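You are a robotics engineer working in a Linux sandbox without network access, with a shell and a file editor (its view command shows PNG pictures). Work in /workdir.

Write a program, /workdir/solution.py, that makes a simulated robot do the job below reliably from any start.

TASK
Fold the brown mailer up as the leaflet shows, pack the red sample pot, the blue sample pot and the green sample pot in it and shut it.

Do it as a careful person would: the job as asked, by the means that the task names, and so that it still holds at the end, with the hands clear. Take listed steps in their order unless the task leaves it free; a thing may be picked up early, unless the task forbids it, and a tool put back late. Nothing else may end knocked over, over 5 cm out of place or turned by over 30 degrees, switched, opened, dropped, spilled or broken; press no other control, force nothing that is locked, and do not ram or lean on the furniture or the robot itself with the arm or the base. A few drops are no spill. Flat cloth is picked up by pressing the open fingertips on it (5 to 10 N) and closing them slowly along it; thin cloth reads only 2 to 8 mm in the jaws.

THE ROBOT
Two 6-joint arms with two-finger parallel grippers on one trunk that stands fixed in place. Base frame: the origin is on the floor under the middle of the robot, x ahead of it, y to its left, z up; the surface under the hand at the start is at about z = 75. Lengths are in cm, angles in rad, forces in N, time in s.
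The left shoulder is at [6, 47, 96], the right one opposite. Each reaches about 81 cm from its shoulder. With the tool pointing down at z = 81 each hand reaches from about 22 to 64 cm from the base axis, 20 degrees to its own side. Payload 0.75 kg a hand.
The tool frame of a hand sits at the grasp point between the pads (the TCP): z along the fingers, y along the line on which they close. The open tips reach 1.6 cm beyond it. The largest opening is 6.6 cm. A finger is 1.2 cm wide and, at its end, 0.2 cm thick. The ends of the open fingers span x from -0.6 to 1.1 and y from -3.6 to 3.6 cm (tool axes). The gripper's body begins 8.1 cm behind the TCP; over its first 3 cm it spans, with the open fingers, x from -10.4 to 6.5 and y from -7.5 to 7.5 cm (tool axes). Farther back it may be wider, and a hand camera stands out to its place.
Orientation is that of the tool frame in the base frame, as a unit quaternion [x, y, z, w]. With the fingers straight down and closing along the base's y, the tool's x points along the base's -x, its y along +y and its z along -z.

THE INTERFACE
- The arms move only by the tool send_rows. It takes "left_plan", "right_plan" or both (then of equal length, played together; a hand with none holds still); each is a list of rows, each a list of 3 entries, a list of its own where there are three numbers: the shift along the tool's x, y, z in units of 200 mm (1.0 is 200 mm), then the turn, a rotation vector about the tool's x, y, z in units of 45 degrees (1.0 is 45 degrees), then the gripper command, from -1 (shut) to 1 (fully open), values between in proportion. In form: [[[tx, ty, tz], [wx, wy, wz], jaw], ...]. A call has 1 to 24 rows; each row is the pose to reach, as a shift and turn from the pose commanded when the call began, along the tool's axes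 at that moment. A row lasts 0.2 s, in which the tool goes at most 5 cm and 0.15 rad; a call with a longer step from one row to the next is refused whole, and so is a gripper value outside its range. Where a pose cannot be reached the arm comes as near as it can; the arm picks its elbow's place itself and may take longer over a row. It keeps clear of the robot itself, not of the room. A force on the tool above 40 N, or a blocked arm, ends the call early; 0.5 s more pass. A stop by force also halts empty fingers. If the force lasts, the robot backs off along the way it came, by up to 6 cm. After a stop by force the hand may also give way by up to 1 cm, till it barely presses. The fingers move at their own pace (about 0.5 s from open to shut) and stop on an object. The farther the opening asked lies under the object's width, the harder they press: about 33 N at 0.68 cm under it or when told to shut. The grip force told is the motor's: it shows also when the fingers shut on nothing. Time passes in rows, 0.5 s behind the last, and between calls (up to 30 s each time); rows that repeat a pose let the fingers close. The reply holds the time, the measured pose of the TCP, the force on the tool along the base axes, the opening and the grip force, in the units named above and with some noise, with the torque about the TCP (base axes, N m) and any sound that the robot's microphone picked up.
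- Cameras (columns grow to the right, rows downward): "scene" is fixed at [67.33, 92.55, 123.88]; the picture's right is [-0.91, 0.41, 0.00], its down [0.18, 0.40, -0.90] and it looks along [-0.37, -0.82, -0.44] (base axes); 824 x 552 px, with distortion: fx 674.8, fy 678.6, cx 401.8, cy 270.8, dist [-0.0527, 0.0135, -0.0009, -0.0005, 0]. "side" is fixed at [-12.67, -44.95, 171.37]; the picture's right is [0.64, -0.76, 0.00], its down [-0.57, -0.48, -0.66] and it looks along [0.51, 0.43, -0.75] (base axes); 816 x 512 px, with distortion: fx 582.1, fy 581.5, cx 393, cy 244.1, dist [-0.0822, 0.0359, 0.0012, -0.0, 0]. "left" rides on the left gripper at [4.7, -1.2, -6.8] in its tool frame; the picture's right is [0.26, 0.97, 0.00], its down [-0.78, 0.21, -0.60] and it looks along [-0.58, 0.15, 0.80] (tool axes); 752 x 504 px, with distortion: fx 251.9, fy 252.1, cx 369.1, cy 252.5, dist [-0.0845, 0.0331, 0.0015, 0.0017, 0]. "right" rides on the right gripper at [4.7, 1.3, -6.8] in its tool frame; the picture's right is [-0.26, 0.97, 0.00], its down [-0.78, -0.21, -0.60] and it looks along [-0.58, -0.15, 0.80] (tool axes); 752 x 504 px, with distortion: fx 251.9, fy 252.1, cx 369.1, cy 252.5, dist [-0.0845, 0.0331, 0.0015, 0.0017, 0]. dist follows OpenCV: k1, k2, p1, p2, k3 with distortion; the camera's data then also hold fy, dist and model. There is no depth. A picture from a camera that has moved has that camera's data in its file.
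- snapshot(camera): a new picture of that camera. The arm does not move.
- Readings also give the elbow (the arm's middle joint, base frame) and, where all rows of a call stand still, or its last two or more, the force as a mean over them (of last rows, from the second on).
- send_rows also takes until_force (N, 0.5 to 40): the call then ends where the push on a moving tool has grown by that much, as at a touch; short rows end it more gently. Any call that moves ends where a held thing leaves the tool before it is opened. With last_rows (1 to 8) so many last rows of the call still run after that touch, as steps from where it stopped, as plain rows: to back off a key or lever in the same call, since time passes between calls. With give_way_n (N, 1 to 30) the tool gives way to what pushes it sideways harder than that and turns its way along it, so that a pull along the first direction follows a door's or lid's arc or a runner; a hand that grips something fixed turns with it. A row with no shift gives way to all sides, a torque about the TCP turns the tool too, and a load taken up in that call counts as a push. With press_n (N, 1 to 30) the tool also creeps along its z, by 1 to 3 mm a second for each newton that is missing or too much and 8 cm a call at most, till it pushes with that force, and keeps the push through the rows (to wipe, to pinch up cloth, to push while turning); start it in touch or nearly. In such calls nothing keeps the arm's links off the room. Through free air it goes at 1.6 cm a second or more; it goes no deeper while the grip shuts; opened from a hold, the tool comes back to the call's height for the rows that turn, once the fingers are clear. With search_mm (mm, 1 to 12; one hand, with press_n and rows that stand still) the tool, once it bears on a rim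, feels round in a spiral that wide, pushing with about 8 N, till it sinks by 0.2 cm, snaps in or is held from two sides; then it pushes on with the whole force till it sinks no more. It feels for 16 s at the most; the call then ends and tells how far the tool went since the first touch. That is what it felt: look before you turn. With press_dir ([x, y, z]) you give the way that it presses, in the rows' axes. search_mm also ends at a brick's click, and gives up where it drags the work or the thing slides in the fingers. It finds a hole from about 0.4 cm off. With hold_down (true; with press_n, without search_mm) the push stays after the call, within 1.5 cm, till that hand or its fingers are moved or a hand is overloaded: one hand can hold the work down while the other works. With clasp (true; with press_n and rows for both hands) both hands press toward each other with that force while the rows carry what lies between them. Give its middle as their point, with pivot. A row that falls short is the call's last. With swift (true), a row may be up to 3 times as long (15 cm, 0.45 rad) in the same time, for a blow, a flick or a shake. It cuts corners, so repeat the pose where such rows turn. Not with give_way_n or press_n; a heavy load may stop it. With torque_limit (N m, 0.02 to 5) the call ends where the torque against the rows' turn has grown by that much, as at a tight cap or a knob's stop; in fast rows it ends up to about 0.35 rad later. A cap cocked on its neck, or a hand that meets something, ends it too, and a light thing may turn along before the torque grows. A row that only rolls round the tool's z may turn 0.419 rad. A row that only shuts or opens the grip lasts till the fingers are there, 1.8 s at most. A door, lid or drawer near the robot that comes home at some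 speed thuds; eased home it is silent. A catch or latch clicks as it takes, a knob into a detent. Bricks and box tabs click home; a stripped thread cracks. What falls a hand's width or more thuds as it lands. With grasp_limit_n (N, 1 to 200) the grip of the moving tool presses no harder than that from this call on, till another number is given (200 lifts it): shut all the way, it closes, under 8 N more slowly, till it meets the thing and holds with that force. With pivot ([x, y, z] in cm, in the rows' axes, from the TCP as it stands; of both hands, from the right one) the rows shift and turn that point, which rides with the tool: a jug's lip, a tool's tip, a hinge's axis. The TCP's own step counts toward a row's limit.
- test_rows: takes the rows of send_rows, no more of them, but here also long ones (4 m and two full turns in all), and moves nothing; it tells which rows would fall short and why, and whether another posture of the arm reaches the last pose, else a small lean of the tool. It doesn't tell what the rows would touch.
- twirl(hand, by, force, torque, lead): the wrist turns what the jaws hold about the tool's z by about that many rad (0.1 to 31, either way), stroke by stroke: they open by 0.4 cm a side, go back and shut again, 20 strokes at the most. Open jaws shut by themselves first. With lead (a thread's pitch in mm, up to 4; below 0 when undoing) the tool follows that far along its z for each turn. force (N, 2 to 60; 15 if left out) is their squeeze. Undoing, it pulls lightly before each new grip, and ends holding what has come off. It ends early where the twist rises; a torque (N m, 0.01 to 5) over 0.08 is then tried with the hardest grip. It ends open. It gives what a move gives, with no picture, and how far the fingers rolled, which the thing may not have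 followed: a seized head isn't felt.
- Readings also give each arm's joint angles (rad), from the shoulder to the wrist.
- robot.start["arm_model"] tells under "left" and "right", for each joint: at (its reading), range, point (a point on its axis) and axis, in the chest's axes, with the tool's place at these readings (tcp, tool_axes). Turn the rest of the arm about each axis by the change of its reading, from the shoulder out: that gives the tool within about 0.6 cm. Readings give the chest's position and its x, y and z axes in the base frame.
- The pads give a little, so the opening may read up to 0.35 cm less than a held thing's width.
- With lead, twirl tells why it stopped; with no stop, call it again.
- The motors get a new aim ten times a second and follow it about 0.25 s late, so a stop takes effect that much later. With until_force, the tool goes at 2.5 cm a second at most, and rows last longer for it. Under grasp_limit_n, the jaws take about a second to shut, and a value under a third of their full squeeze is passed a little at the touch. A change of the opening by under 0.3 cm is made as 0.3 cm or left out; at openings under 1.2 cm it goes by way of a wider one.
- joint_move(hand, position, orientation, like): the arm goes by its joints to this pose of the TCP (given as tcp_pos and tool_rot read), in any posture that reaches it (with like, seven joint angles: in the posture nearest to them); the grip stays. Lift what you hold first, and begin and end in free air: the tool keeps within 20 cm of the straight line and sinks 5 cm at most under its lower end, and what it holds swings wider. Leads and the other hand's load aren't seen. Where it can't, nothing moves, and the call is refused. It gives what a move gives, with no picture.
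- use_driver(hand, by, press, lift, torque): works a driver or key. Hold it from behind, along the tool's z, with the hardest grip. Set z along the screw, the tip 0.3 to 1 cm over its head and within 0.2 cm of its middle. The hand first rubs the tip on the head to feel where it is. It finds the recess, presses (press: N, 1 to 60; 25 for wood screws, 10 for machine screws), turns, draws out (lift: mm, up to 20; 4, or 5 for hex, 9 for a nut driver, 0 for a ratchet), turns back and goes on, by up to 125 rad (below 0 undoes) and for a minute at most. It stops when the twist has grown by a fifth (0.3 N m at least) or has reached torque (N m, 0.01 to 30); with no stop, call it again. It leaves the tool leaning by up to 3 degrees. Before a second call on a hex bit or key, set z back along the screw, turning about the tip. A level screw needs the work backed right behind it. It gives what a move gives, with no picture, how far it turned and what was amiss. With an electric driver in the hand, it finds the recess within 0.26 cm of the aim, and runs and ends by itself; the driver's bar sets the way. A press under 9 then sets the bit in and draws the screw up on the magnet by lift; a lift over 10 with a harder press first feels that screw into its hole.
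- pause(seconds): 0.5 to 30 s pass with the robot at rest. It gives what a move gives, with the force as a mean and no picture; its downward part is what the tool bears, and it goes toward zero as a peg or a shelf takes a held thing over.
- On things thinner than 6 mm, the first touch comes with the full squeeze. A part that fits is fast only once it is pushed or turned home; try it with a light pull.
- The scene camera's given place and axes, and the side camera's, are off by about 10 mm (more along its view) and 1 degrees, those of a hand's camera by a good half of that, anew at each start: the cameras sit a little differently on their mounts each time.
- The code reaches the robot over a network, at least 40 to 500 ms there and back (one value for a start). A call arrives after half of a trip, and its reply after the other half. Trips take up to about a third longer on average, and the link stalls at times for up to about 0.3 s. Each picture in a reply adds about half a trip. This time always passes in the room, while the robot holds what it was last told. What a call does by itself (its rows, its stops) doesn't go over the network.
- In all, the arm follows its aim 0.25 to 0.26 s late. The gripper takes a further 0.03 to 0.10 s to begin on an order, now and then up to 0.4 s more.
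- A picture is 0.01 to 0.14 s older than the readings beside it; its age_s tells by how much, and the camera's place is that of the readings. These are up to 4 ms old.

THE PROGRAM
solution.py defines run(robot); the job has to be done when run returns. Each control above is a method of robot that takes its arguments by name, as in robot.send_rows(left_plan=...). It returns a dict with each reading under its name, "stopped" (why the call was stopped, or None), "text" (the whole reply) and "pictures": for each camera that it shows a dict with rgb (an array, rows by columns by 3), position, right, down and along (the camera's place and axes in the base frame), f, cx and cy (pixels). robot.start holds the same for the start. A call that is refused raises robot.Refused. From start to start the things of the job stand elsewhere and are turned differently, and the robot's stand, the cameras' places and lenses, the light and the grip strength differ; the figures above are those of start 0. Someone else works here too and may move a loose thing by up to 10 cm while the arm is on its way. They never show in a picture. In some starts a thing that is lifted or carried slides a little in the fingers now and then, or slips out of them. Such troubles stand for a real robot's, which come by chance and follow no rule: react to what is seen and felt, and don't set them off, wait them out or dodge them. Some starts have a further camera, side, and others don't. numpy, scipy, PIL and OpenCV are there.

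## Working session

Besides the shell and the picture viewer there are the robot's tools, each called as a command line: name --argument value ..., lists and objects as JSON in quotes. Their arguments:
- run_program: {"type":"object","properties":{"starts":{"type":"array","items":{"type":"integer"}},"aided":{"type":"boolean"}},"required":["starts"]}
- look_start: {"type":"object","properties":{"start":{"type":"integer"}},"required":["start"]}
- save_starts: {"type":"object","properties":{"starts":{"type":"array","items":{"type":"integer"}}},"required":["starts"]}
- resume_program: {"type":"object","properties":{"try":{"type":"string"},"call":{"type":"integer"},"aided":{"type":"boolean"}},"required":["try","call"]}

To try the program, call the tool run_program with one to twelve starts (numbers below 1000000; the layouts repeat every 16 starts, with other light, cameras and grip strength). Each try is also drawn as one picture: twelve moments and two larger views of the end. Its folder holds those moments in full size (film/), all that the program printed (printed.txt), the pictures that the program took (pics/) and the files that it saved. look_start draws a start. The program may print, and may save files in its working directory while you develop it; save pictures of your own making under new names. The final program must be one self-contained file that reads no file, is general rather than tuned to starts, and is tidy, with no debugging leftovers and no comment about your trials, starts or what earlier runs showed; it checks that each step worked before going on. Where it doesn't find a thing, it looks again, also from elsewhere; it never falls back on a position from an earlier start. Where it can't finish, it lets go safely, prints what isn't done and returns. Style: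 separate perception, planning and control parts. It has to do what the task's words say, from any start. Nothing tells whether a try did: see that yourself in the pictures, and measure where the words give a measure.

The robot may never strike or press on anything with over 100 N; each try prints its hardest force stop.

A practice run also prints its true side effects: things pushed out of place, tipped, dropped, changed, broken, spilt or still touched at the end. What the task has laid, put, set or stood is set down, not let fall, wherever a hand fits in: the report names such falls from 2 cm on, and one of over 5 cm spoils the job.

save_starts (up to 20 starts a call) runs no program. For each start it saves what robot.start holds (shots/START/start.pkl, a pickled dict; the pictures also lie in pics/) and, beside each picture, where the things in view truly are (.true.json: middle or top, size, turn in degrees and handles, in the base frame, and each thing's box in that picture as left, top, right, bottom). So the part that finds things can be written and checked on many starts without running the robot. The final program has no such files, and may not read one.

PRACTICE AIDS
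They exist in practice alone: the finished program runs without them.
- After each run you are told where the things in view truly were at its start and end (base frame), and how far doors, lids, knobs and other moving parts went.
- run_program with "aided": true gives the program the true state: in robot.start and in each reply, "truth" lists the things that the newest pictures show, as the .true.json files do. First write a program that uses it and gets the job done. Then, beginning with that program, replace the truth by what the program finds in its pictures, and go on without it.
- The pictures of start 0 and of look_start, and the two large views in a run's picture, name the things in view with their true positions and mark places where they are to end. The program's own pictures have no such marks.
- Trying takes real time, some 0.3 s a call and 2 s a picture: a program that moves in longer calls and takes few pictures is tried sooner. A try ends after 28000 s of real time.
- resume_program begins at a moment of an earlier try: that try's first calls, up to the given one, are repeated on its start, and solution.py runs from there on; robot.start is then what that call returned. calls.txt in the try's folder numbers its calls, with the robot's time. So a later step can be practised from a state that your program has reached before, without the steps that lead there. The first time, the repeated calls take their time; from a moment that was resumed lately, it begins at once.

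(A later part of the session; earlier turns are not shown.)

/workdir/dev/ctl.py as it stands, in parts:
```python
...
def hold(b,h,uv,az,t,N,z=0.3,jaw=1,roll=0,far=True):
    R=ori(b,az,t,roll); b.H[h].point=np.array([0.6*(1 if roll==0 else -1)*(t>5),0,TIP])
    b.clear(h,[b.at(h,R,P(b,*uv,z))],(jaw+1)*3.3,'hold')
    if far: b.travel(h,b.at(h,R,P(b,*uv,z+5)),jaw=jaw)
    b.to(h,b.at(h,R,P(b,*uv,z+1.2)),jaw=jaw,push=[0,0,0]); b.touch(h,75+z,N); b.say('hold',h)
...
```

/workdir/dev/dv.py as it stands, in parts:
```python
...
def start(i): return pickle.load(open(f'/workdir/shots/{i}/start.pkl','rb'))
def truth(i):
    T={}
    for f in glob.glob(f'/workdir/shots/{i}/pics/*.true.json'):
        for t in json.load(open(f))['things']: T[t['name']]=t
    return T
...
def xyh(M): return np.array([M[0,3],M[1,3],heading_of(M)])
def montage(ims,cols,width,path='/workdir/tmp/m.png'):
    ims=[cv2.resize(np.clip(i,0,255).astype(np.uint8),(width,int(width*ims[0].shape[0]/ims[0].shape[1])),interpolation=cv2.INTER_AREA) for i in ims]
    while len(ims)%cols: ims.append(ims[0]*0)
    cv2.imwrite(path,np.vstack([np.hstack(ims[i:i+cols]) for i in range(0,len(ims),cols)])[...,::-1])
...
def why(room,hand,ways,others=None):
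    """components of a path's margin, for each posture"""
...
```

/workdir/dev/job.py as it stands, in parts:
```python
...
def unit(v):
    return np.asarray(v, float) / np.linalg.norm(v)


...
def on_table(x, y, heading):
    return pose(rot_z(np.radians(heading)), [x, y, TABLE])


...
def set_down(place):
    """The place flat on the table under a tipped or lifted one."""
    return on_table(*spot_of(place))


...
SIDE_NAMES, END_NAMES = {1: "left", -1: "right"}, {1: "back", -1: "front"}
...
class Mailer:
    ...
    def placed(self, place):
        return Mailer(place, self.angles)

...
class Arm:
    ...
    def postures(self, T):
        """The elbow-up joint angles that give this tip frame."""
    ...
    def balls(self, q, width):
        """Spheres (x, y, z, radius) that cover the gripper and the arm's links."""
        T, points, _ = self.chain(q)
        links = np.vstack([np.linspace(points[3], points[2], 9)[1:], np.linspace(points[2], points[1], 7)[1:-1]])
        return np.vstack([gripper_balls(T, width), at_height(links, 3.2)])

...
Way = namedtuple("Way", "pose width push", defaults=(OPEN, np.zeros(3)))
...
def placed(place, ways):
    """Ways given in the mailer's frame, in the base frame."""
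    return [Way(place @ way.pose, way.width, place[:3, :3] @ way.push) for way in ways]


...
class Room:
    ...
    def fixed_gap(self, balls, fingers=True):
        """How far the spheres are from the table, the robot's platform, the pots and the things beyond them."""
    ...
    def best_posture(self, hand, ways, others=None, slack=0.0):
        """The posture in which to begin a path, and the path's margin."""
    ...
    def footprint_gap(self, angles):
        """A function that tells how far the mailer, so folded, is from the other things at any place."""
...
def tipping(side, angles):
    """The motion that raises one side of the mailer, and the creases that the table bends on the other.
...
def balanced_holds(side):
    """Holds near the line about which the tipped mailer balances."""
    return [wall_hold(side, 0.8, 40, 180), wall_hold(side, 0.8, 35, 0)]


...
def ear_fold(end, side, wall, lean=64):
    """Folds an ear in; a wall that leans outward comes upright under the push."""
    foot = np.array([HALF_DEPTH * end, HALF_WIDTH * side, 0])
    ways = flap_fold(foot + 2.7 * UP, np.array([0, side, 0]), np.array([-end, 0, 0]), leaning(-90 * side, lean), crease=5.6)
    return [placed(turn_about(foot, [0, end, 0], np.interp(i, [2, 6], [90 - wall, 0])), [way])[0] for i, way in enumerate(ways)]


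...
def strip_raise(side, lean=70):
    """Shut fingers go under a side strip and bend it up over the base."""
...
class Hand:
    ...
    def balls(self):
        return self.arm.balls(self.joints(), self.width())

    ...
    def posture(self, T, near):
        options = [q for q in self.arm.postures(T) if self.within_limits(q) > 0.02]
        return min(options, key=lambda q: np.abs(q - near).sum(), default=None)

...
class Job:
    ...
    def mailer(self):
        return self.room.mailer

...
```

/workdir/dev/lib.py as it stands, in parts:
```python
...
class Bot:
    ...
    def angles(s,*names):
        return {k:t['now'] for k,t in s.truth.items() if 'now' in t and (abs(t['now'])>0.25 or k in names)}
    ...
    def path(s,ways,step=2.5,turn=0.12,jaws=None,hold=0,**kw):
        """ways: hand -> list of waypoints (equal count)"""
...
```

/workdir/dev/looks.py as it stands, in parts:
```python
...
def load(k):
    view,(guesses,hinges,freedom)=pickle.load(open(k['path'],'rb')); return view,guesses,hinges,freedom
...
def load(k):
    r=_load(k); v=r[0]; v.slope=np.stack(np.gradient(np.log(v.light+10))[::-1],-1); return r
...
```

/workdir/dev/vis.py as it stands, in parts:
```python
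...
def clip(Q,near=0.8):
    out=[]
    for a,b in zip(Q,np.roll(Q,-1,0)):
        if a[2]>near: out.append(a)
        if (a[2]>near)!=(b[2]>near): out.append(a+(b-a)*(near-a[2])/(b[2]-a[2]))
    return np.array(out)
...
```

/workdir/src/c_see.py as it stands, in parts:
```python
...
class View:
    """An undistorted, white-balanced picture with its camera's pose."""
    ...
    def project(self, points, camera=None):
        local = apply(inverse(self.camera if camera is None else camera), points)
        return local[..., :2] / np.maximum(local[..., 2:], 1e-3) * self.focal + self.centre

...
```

View /workdir/tmp/m.png

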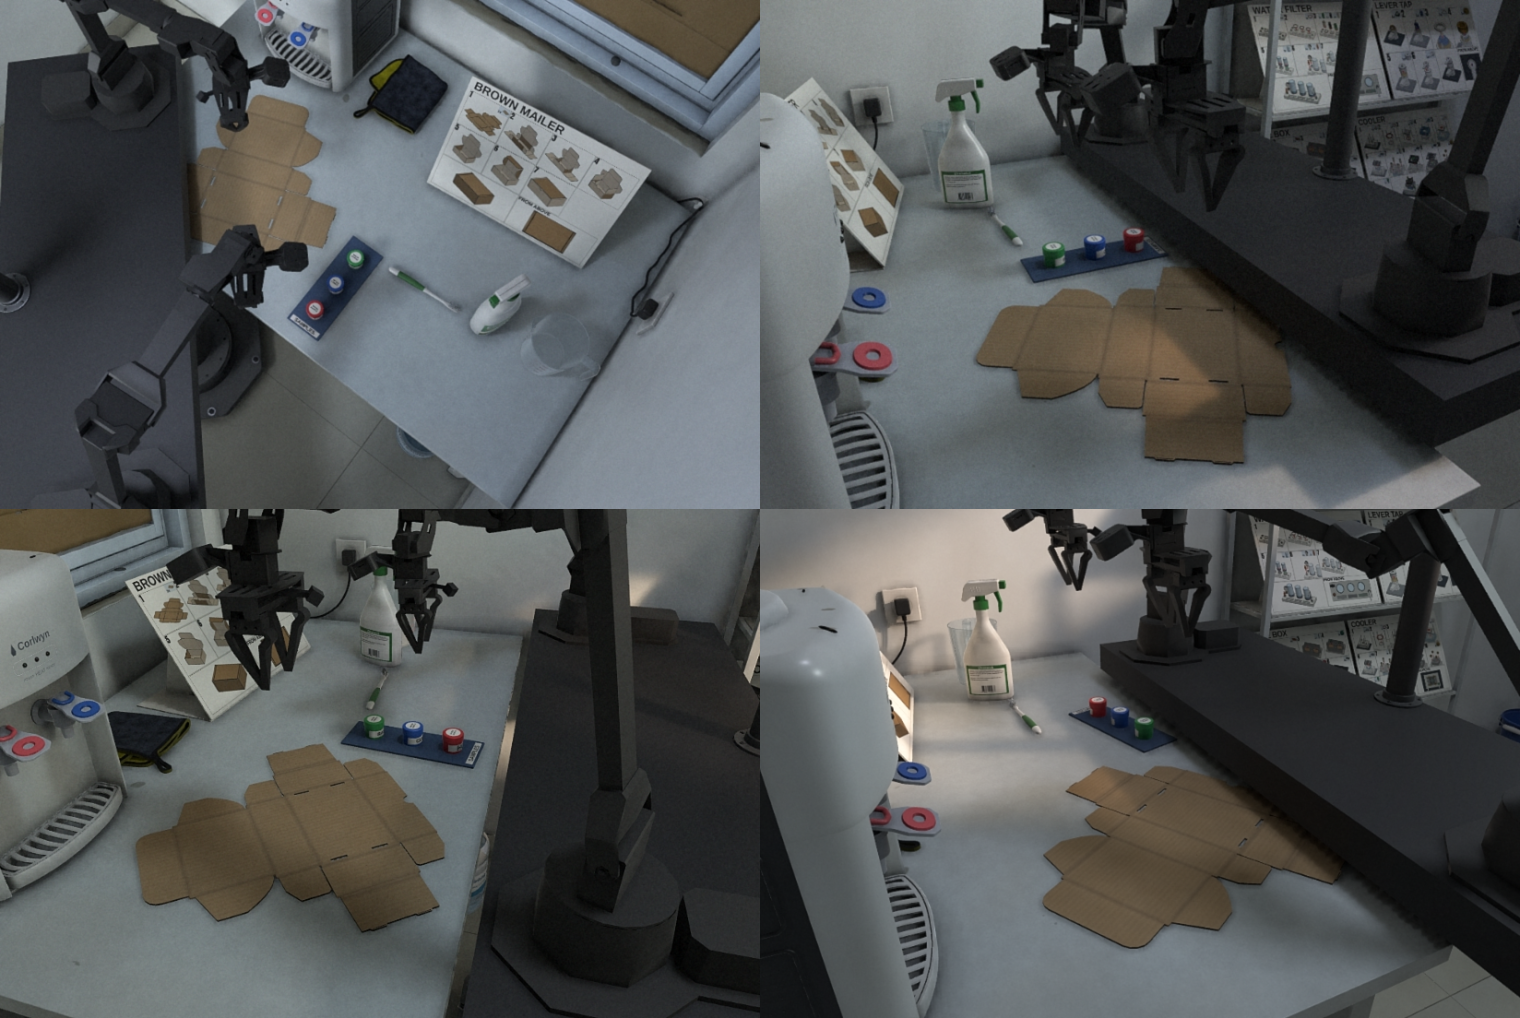

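```bash
cd /workdir && for s in 32 33 34 42 43 46; do echo "#### $s"; awk '/step3 done/{f=1} f' runs/068_start$s/log.txt | grep -v "settle\|grip F\|^   TRUE" | sed -e 's/m=.*| TRUE/T/' | cut -c1-170 | head -22; done
```

```text
#### 32
== step3 done: call 218 t=444 cpu=4
  place [33.  21.9  0. ]
  [234] look#12 T [33.3, 21.7, 78.5] -1.0 tilt13 front=89 back=84 lbe=6 lfe=5 lo=2 lt=6 rbe=-17 rfe=-17
  [244] pinched F=1.4 r tip [ 5.  -6.8  2.8] err [ 0.   0.1 -0.1] felt [ 1.  3. -1.] w 1.16
  [252] look#13 T [33.1, 22.0, 78.0] 0.0 tilt11 front=89 back=88 lbe=5 lfe=5 lo=2 lt=4 rbe=32 rfe=-17 ro=-2
Trouble: the right back ear does not stay folded.
  !! [252] t=526 fold_ear
  [269] look#15 T [33.6, 22.2, 76.2] -1.0 tilt5 front=89 back=77 lbe=5 lfe=5 lo=2 rbe=34 rfe=-17 ro=3 rt=2 ri=2
  [272] look#16 T [33.6, 22.2, 76.2] -1.0 tilt5 front=89 back=77 lbe=5 lfe=5 lo=2 rbe=34 rfe=-17 ro=3 rt=2 ri=2
Trouble: no room to work on the mailer.
  !! [276] t=563 fold_ear>tip_up>g>choose_place
  [281] look#18 T [33.6, 22.2, 76.2] -1.0 tilt5 front=89 back=77 lbe=5 lfe=5 lo=2 rbe=34 rfe=-17 ro=3 rt=2 ri=2
  [284] look#19 T [33.6, 22.2, 76.2] -1.0 tilt5 front=89 back=77 lbe=5 lfe=5 lo=2 rbe=34 rfe=-17 ro=3 rt=2 ri=2
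Trouble: no room to work on the mailer.
  !! [288] t=592 fold_ear>tip_up>g>choose_place
FAILED <function steps.<locals>.stage.<locals>.f at 0x7f750c2e0b80> Trouble('gave up') []
#### 33
== step3 done: call 253 t=508 cpu=7
  place [33.  15.9  0. ]
  [263] look#15 T [32.8, 16.4, 78.3] 0.0 tilt12 front=89 back=76 lbe=6 lfe=6 lo=2 lt=5 rbe=-14 rfe=-14
  [274] send_rows stopped in row 10 (right hand): the held thing left the tool; the commanded pose is now the measured one []
  [277] pinched F=0.6 r tip [ 5.4 -6.7  4. ] err [-0.4  0.  -1.3] felt [ 2.  4. -2.] w 1.21
  [285] look#16 T [32.5, 16.6, 78.0] 1.0 tilt11 front=90 back=83 lbe=5 lfe=6 lo=2 lt=4 rbe=94 rfe=-14
== step4 done: call 286 t=578 cpu=2
  [296] pinched F=1.0 r tip [-5.3 -6.6  2.4] err [ 0.3 -0.1  0.3] felt [ 0. -0. -0.] w 1.22
  [304] look#17 T [32.5, 16.8, 77.7] 2.0 tilt10 front=88 back=83 lbe=5 lfe=6 lo=3 lt=3 rbe=94 rfe=94
  [310] look#18 T [33.3, 16.0, 78.8] 2.0 tilt14 front=86 back=83 lbe=5 lfe=6 lo=3 lt=5 rbe=94 rfe=94
  [317] look#19 T [32.7, 16.1, 78.6] 1.0 tilt13 front=89 back=83 lbe=5 lfe=5 lo=3 lt=6 rbe=94 rfe=94
== step5 done: call 318 t=639 cpu=1
  [335] look#20 T [32.7, 16.1, 78.2] 1.0 tilt11 front=87 back=83 lbe=5 lfe=5 lo=3 lt=4 rbe=94 rfe=94 ro=52 rt=31 ri=2
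  place [35.02 14.39 10.  ]
  [352] look#21 T [35.0, 14.4, 76.5] 11.0 tilt9 front=90 back=81 lbe=5 lfe=5 rbe=93 rfe=94 ro=51 rt=30 ri=2
  [375] look#22 T [34.8, 14.6, 76.2] 12.0 tilt7 front=90 back=84 lbe=5 lfe=5 rbe=89 rfe=94 ro=51 rt=52 ri=6
Trouble: the right wall does not stay rolled in.
  !! [375] t=774 lock_side
  [387] look#24 T [35.3, 14.3, 75.1] 12.0 tilt0 front=89 back=82 lbe=5 lfe=5 rbe=89 rfe=94 ro=51 rt=52 ri=6
  place [35.37 13.95 11.42]
  [402] look#25 T [35.2, 14.2, 76.5] 12.0 tilt8 front=90 back=81 lbe=5 lfe=5 rbe=89 rfe=94 ro=51 rt=52 ri=6
  [414] send_rows stopped in row 7 (right hand): the held thing left the tool; the commanded pose is now the measured one []
#### 34
== step3 done: call 188 t=361 cpu=3
  place [35.  18.9  0. ]
  [205] look#10 T [34.1, 18.6, 78.5] -1.0 tilt13 front=88 back=84 lbe=6 lfe=6 lo=3 lt=6 li=5 rbe=-17 rfe=-17
  [216] pinched F=0.2 r tip [ 5.3 -6.6  2.9] err [-0.2 -0.1 -0.2] felt [0. 1. 0.] w 1.22
  [224] look#11 T [34.2, 18.6, 78.1] -1.0 tilt11 front=86 back=88 lbe=4 lfe=5 lo=3 lt=4 li=5 rbe=31 rfe=-17 ro=-2
  [232] look#12 T [34.1, 19.0, 78.4] 0.0 tilt13 front=89 back=86 lbe=5 lfe=5 lo=3 lt=6 li=5 rbe=31 rfe=-17 ro=-2
Trouble: the right back ear does not stay folded.
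  !! [232] t=438 fold_ear
  [251] look#14 T [33.7, 18.9, 76.5] -1.0 tilt6 front=89 back=78 lbe=4 lfe=5 lo=2 lt=2 li=2 rbe=33 rfe=-17 ro=3
  [254] look#15 T [33.7, 18.9, 76.5] -1.0 tilt6 front=89 back=78 lbe=4 lfe=5 lo=2 lt=2 li=2 rbe=33 rfe=-17 ro=3
  [258] look#16 T [33.7, 18.9, 76.5] -1.0 tilt6 front=89 back=78 lbe=4 lfe=5 lo=2 lt=2 li=2 rbe=33 rfe=-17 ro=3
  [263] look#17 T [33.7, 18.9, 76.5] -1.0 tilt6 front=89 back=78 lbe=4 lfe=5 lo=2 lt=2 li=2 rbe=33 rfe=-17 ro=3
Trouble: the mailer does not look as it should.
  !! [263] t=479 look
  [270] look#19 T [33.7, 18.9, 76.5] -1.0 tilt6 front=89 back=78 lbe=4 lfe=5 lo=2 lt=2 li=2 rbe=33 rfe=-17 ro=3
  [273] look#20 T [33.7, 18.9, 76.5] -1.0 tilt6 front=89 back=78 lbe=4 lfe=5 lo=2 lt=2 li=2 rbe=33 rfe=-17 ro=3
  [277] look#21 T [33.7, 18.9, 76.5] -1.0 tilt6 front=89 back=78 lbe=4 lfe=5 lo=2 lt=2 li=2 rbe=33 rfe=-17 ro=3
  [282] look#22 T [33.7, 18.9, 76.5] -1.0 tilt6 front=89 back=78 lbe=4 lfe=5 lo=2 lt=2 li=2 rbe=33 rfe=-17 ro=3
Trouble: the mailer does not look as it should.
  !! [282] t=503 look
FAILED <function steps.<locals>.stage.<locals>.f at 0x7f9b114e4b80> Trouble('gave up') []
#### 42
== step3 done: call 234 t=435 cpu=4
  place [41.05 15.9  -7.  ]
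  [244] look#14 T [41.6, 15.9, 78.4] -8.0 tilt13 front=88 back=76 lbe=6 lfe=6 lo=3 lt=5 li=5 rbe=-16 rfe=-15
  [256] pinched F=1.2 r tip [ 5.9 -7.2  2.9] err [-0.8  0.5 -0.2] felt [ 1.  3. -1.] w 1.22
  [264] look#15 T [41.5, 16.3, 77.8] -7.0 tilt10 front=88 back=82 lbe=5 lfe=5 lo=3 lt=4 li=5 rbe=65 rfe=-15
  [269] look#16 T [41.6, 15.7, 78.7] -8.0 tilt13 front=86 back=82 lbe=5 lfe=5 lo=3 lt=5 li=5 rbe=65 rfe=-15
== step4 done: call 270 t=504 cpu=8
  [280] pinched F=2.0 r tip [-5.4 -6.5  2.4] err [ 0.3 -0.2  0.3] felt [1. 1. 1.] w 1.14
  [288] look#17 T [41.6, 15.8, 78.3] -7.0 tilt12 front=85 back=82 lbe=5 lfe=5 lo=3 lt=4 li=5 rbe=65 rfe=95
  [296] look#18 T [41.2, 16.0, 78.6] -8.0 tilt13 front=88 back=81 lbe=5 lfe=5 lo=3 lt=6 li=5 rbe=65 rfe=95
== step5 done: call 297 t=554 cpu=1
  [311] look#19 T [41.4, 16.2, 78.1] -7.0 tilt11 front=87 back=72 lbe=5 lfe=5 lo=3 lt=4 li=5 rbe=73 rfe=95 ro=50 rt=30 ri=2
  place [33.02 15.89 10.  ]
  [332] look#20 T [33.4, 15.6, 76.5] 10.0 tilt9 front=90 back=72 lbe=5 lfe=5 rbe=72 rfe=95 ro=48 rt=30
  [358] look#21 T [33.2, 15.8, 76.2] 10.0 tilt7 front=90 back=73 lbe=5 lfe=5 rbe=74 rfe=95 ro=50 rt=35 ri=20
Trouble: the right wall does not stay rolled in.
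  !! [358] t=681 lock_side
  [372] look#23 T [33.8, 15.4, 75.1] 11.0 tilt0 front=89 back=73 lbe=5 lfe=5 rbe=73 rfe=95 ro=49 rt=35 ri=20
  place [33.26 15.12 11.68]
  [386] look#24 T [33.7, 15.4, 76.5] 11.0 tilt8 front=90 back=73 lbe=5 lfe=5 rbe=73 rfe=95 ro=49 rt=35 ri=20
  [411] look#25 T [33.5, 15.6, 76.2] 12.0 tilt7 front=90 back=71 lbe=5 lfe=5 rbe=70 rfe=95 ro=47 rt=55 ri=4
Trouble: the right wall does not stay rolled in.
#### 43
== step3 done: call 205 t=440 cpu=11
  place [35.  15.9  0. ]
  [218] look#12 T [35.4, 15.5, 78.5] 0.0 tilt13 front=90 back=74 lbe=6 lfe=6 lo=2 lt=6 li=5 rbe=-17 rfe=-16
  [227] pinched F=1.1 r tip [ 6.3 -7.4  2.6] err [-1.3  0.7  0.1] felt [ 1.  5. -2.] w 1.24
  [235] look#13 T [35.4, 15.8, 77.9] 1.0 tilt11 front=89 back=81 lbe=6 lfe=5 lo=2 lt=4 li=5 rbe=68 rfe=-16
  [242] look#14 T [34.7, 15.7, 77.8] 0.0 tilt11 front=90 back=81 lbe=6 lfe=5 lo=2 lt=5 li=5 rbe=68 rfe=-16
== step4 done: call 243 t=514 cpu=1
  [252] pinched F=1.5 r tip [-5.4 -6.7  2.3] err [0.4 0.  0.4] felt [ 2.  4. -2.] w 1.24
  [260] look#15 T [34.7, 15.7, 77.6] 0.0 tilt10 front=89 back=81 lbe=6 lfe=5 lo=2 lt=4 li=5 rbe=68 rfe=95
  [269] look#16 T [35.5, 15.9, 78.6] 0.0 tilt13 front=88 back=81 lbe=6 lfe=5 lo=3 lt=6 li=5 rbe=68 rfe=95
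== step5 done: call 270 t=568 cpu=1
  [287] look#17 T [35.5, 16.0, 78.3] 0.0 tilt12 front=88 back=74 lbe=6 lfe=5 lo=3 lt=5 li=5 rbe=75 rfe=95 ro=51 rt=30 ri=2
  place [35.02 14.39 10.  ]
  [306] look#18 T [35.2, 13.9, 76.5] 10.0 tilt8 front=90 back=74 lbe=6 lfe=5 rbe=74 rfe=95 ro=49 rt=30 ri=2
  [318] send_rows stopped in row 6 (right hand): the held thing left the tool; the commanded pose is now the measured one []
  [331] look#19 T [35.0, 14.3, 76.1] 10.0 tilt6 front=91 back=75 lbe=5 lfe=5 rbe=75 rfe=95 ro=51 rt=32 ri=41
Trouble: the right wall does not stay rolled in.
  !! [331] t=709 lock_side
  [345] look#21 T [35.7, 14.1, 75.1] 13.0 tilt0 front=90 back=75 lbe=5 lfe=5 rbe=74 rfe=95 ro=50 rt=32 ri=41
  place [35.37 14.45 13.88]
  [360] look#22 T [35.5, 14.0, 76.6] 14.0 tilt9 front=90 back=75 lbe=5 lfe=5 rbe=74 rfe=95 ro=49 rt=32 ri=41
  [382] look#23 T [35.3, 13.8, 76.3] 13.0 tilt7 front=90 back=80 lbe=5 lfe=5 rbe=79 rfe=94 ro=51 rt=35 ri=52
#### 46
== step3 done: call 204 t=435 cpu=8
  place [35.  15.9  0. ]
  [218] look#12 T [34.5, 15.4, 78.4] -1.0 tilt13 front=89 back=73 lbe=6 lfe=6 lo=2 lt=5 li=5 rbe=-16 rfe=-16
  [226] pinched F=1.6 r tip [ 6.  -7.2  2.7] err [-1.   0.5  0. ] felt [ 1.  5. -3.] w 1.29
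  [234] look#13 T [34.4, 15.8, 77.8] 0.0 tilt10 front=89 back=82 lbe=6 lfe=5 lo=2 lt=4 li=5 rbe=67 rfe=-16
  [239] look#14 T [34.6, 15.7, 78.3] -1.0 tilt13 front=90 back=82 lbe=6 lfe=5 lo=2 lt=6 li=5 rbe=66 rfe=-16
== step4 done: call 240 t=508 cpu=1
  [249] pinched F=0.5 r tip [-5.2 -6.8  2.2] err [0.2 0.1 0.5] felt [1. 1. 2.] w 1.22
  [257] look#15 T [34.7, 15.8, 78.1] 0.0 tilt12 front=89 back=82 lbe=6 lfe=5 lo=2 lt=5 li=5 rbe=66 rfe=94
== step5 done: call 258 t=549 cpu=1
  [272] look#16 T [34.6, 16.0, 77.6] 0.0 tilt9 front=87 back=74 lbe=5 lfe=5 lo=3 lt=3 li=5 rbe=74 rfe=94 ro=50 rt=30 ri=2
  place [35.02 14.39 10.  ]
  [291] look#17 T [34.7, 14.4, 76.4] 10.0 tilt8 front=90 back=74 lbe=5 lfe=5 rbe=73 rfe=93 ro=49 rt=30
  [314] look#18 T [34.3, 14.2, 76.1] 9.0 tilt6 front=90 back=82 lbe=5 lfe=5 rbe=87 rfe=90 ro=78 rt=36 ri=70
Trouble: the right wall does not stay rolled in.
  !! [314] t=682 lock_side
  [328] look#20 T [34.7, 14.1, 75.1] 9.0 tilt0 front=90 back=80 lbe=5 lfe=5 rbe=79 rfe=90 ro=49 rt=32 ri=70
  place [34.88 14.12  9.53]
  [344] look#21 T [34.5, 13.9, 76.5] 9.0 tilt8 front=90 back=80 lbe=5 lfe=5 rbe=79 rfe=90 ro=49 rt=32 ri=70
  [364] look#22 T [34.1, 13.7, 76.2] 8.0 tilt7 front=90 back=88 lbe=5 lfe=5 rbe=88 rfe=88 ro=69 rt=37 ri=81
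Trouble: the right wall does not stay rolled in.
  !! [364] t=781 lock_side
```

```bash
cd /workdir && python3 - <<'E'
import sys; sys.path.insert(0,'/workdir/dev')
from dv import *
ims=[]
for i in (4,0,8,13,3,7):
    s=start(i)
    ims.append(s['pictures']['left']['rgb']); print(i,s['left_tcp_pos'],s['right_tcp_pos'])
montage(ims,3,500)
E
```

```text
4 [35.08, 22.81, 107.33] [34.08, -9.46, 100.31]
0 [34.51, 36.83, 101.18] [35.29, -1.47, 98.53]
8 [45.35, 32.93, 103.15] [35.34, -0.35, 95.62]
13 [29.01, 0.45, 103.8] [33.22, -34.21, 104.46]
3 [34.98, 22.91, 104.09] [33.19, -12.26, 100.74]
7 [34.39, 8.48, 102.89] [31.07, -17.01, 105.06]
```

View /workdir/tmp/m.png

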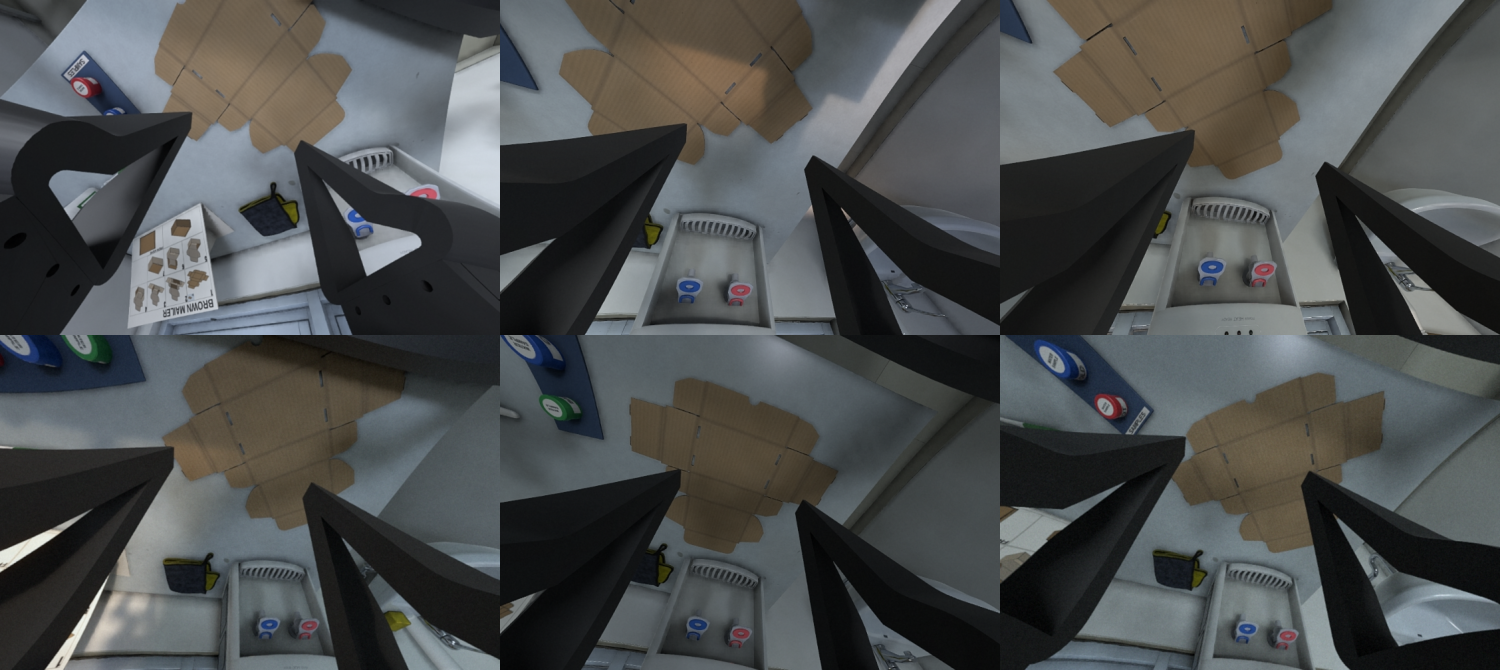

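```bash
cd /workdir && cat > tmp/cool.py <<'E'
import sys; sys.path.insert(0,'/workdir/dev')
from dv import *
ims=[]
def box(v,mid,n,front,half,z0,z1,col,im):
    t=np.array([-n[1],n[0],0]); P=lambda a,b,z: np.r_[(mid+a*n+b*t)[:2],z]
    for z in (z0,z1):
        c=[P(front,-half,z),P(front,half,z),P(25,half,z),P(25,-half,z)]
        cv2.polylines(im,[np.round(v.project(np.array(c))).astype(np.int32)],True,col,1)
    for b in(-half,half): cv2.polylines(im,[np.round(v.project(np.array([P(front,b,z0),P(front,b,z1)]))).astype(np.int32)],False,col,1)
for i,cam in ((4,'scene'),(4,'side'),(4,'left'),(4,'right')):
    s=start(i); v=View(s['pictures'][cam]); im=np.ascontiguousarray(np.clip(v.rgb*1.3,0,255).astype(np.uint8))
    mid=np.array([46.15,52.95,95]); n=unit([1,1,0])
    box(v,mid,n,-3,13,75,95,(255,0,0),im); box(v,mid,n,-3,13,95,122,(0,255,0),im)
    for p in ([49.6,49.3,95],[42.7,56.6,95]): cv2.circle(im,tuple(v.project(np.array(p)).astype(int)),3,(255,255,0),-1)
    ims.append(cv2.resize(im,(824,552)))
montage(ims,2,780)
E
python3 tmp/cool.py
cat > tmp/l8.py <<'E'
import sys; sys.path.insert(0,'/workdir/dev')
from dv import *
j,n,T=pickle.load(open('/workdir/runs/068_start40/t260.pkl','rb')); R=j.room
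print(xyh(j.mailer.place),j.mailer.angles['back'],R.pots,R.board, np.degrees(j.right.offsets))
side=-1; shape,(tilt,bent)=j.mailer.angles,tipping(side,j.mailer.angles)
paths=[ear_fold(end,side,shape[wall]) for end,wall in END_NAMES.items()]+[strip_raise(side)]
gap=R.footprint_gap(shape|bent)
for spot in [(33,y,h) for y in (21.5,23,24.5,26) for h in (-7,0,7)]+[(x,23,0) for x in (29,31,35,37)]:
    place=on_table(*spot)@tilt; hold=balanced_holds(1)[0]
    q,m=R.best_posture(j.left,[*placed(set_down(place),hold),Way(place@hold[-1].pose,hold[-1].width)],slack=1.5)
    print(spot,'gap %.1f hold %.1f'%(gap(place),m),[round(float(R.best_posture(j.right,placed(place,p),None,1.5)[1]),1) for p in paths])
place=on_table(33,23,0)@tilt
for p in paths: why(R,j.right,placed(place,p))
E
python3 tmp/l8.py
```

```text
[ 40.84  28.75 -17.  ] 73.12397047122323 {'blue': array([36.13,  0.22, 78.9 ]), 'green': array([43.56, -0.38, 78.9 ]), 'red': array([28.72,  0.83, 78.9 ])} [[23.18 -3.71]
 [48.61 -5.66]
 [49.37  4.17]
 [23.94  6.12]] [-0.58  0.3  -0.24  4.37 -1.76 -1.82]
(33, 21.5, -7) gap 3.6 hold 1.9 [-1.3, 0.2, 1.0]
(33, 21.5, 0) gap 3.6 hold 0.8 [-2.5, 1.6, 1.2]
(33, 21.5, 7) gap 3.5 hold -0.0 [-inf, 2.5, -1.2]
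(33, 23, -7) gap 3.9 hold 1.9 [-0.0, 0.2, 1.0]
(33, 23, 0) gap 3.9 hold 0.8 [-1.3, 1.6, 1.1]
(33, 23, 7) gap 3.8 hold -0.0 [-inf, 2.1, -1.2]
(33, 24.5, -7) gap 4.3 hold 1.9 [0.6, 0.2, 0.8]
(33, 24.5, 0) gap 4.3 hold 0.8 [-0.8, 1.5, 0.4]
(33, 24.5, 7) gap 4.2 hold -0.0 [-inf, 1.6, -1.2]
(33, 26, -7) gap 4.7 hold 1.9 [-0.1, 0.2, 0.1]
(33, 26, 0) gap 4.6 hold 0.8 [-inf, 1.3, -0.3]
(33, 26, 7) gap 4.6 hold -inf [-inf, 1.0, -1.3]
(29, 23, 0) gap 3.4 hold -inf [0.8, -1.0, 0.8]
(31, 23, 0) gap 4.0 hold -0.5 [-0.6, 0.5, 1.0]
(35, 23, 0) gap 3.9 hold 2.5 [-2.1, 1.8, 0.7]
(37, 23, 0) gap 4.2 hold 3.8 [-inf, 1.7, -0.1]
   right [ 0.8  0.9  1.   1.   0.9 -1.1] lim/sing/fixed/far/other [ 1.9  3.6 -1.3 13.8 99. ] 
   right [ 0.8  0.9  1.  -2.2 -0.9  2. ] lim/sing/fixed/far/other [ 1.9  3.6 -1.3 13.8 99. ] 
   right [ 1.2  0.5  1.8  1.4  0.3 -1.7] lim/sing/fixed/far/other [ 5.6  1.6  2.8 30.8 99. ] 
   right [ 1.2  0.5  1.8 -1.7 -0.3  1.4] lim/sing/fixed/far/other [ 5.6  1.6  2.8 30.8 99. ] 
   right [ 0.8  0.5  2.   1.9  0.6 -2.4] lim/sing/fixed/far/other [ 4.7  2.9  1.2 27.8 99. ] 
   right [ 0.8  0.5  2.  -1.2 -0.6  0.7] lim/sing/fixed/far/other [ 4.7  2.9  1.2 27.8 99. ] 
```

View /workdir/tmp/m.png

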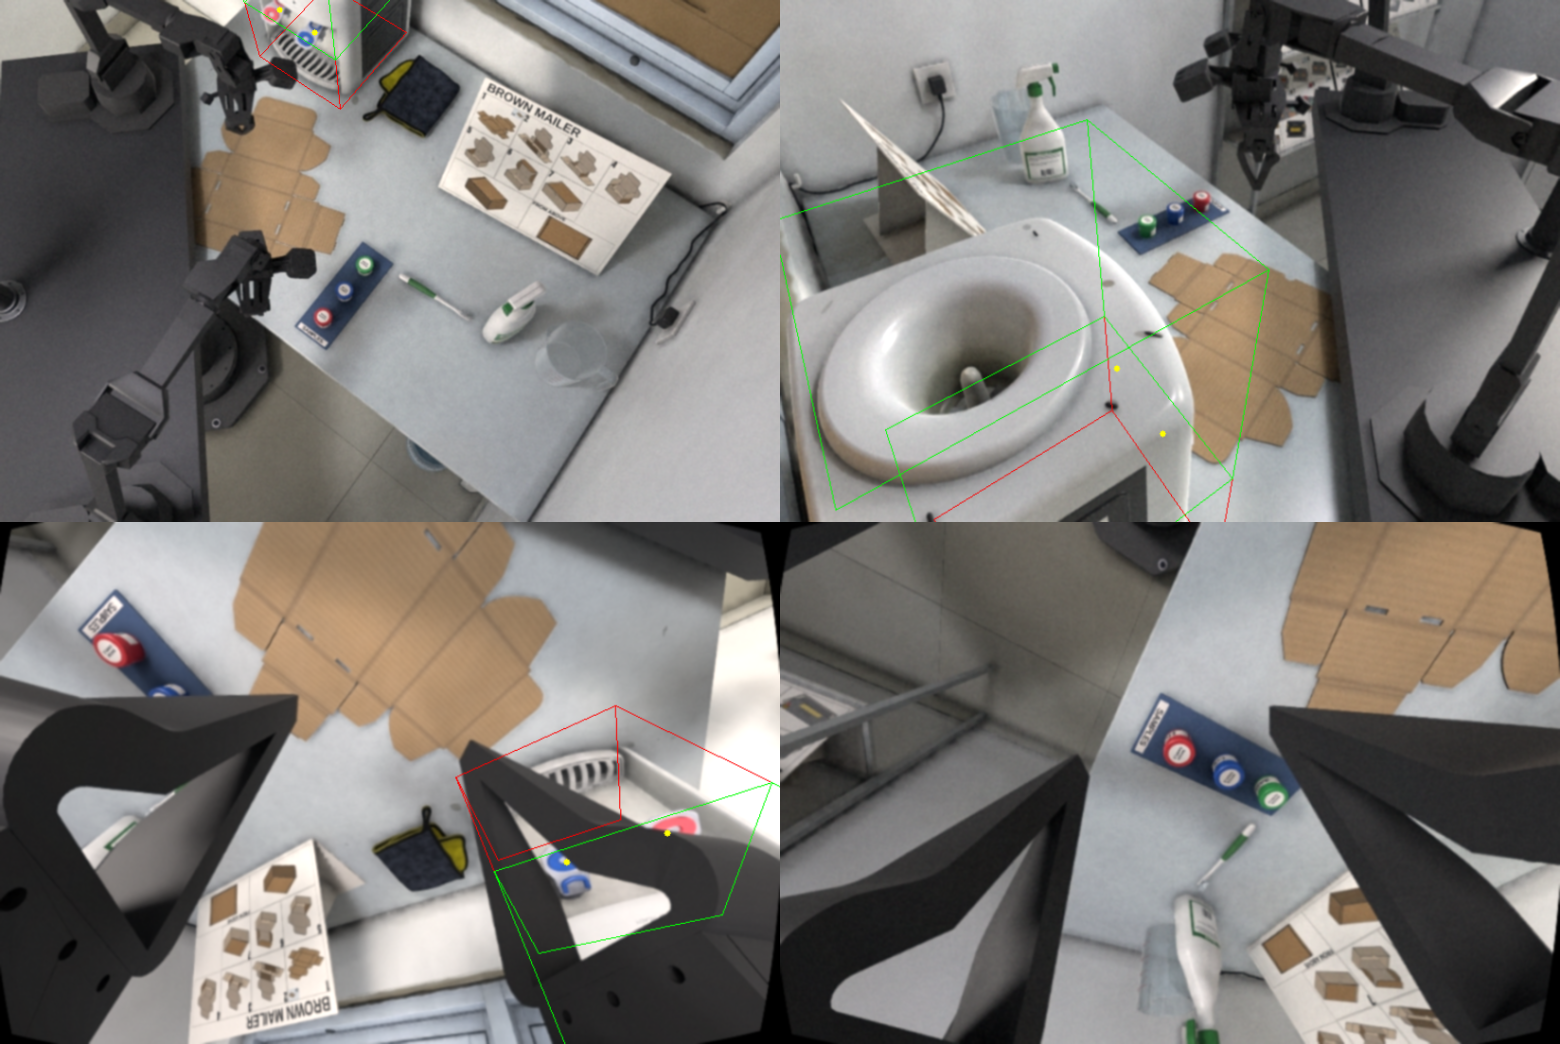

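```bash
cd /workdir && cat >> tmp/l8.py <<'E'
ways=placed(place,paths[0]); q=j.right.arm.postures(ways[0].pose)[0]
for w in ways[:3]+ways[-1:]:
    q=j.right.posture(w.pose,q); b=j.right.arm.balls(q,w.width)
    g=[R.fixed_gap(b[i:i+1],True) if b[i,3]>1 else 9 for i in range(len(b))]; i=int(np.argmin(g)); print(i,len(b),b[i],g[i])
E
python3 tmp/l8.py | tail -4; python3 - <<'E'
import sys; sys.path.insert(0,'/workdir/dev')
from dv import *
for i in range(16):
    for k,v in truth(i).items():
        if 'spray' in k or 'brush' in k or 'jug' in k or 'leaflet' in k or 'cloth' in k: print(i,k,v['centre'],v.get('size'))
E
grep -h -o "spray[^;]*" runs/068_start40/printed.txt | head -3
```

```text
62 73 [ 38.93 -15.81 102.96   3.2 ] -1.3464271946948585
63 73 [ 36.1  -15.09 100.28   3.2 ] 0.6723819827235751
63 73 [ 35.45 -15.48 101.31   3.2 ] 0.9677891043343108
50 73 [36.84  7.22 85.55  2.1 ] 6.300319348674069
0 old toothbrush [43.0, -21.0, 75.8] [19.0, 1.5, 1.7]
3 old toothbrush [48.0, -31.0, 75.8] [19.0, 1.5, 1.7]
6 old toothbrush [48.0, -26.0, 75.8] [19.0, 1.5, 1.7]
11 old toothbrush [48.0, -36.0, 75.8] [19.0, 1.5, 1.7]
11 spray bottle trigger [48.1, -50.7, 97.5] None
13 spray bottle trigger [43.0, -55.8, 97.5] None
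13 old toothbrush [43.0, -41.0, 75.8] [19.0, 1.5, 1.7]
13 spray bottle [46.5, -57.0, 88.5] [11.1, 5.8, 27.0]
```

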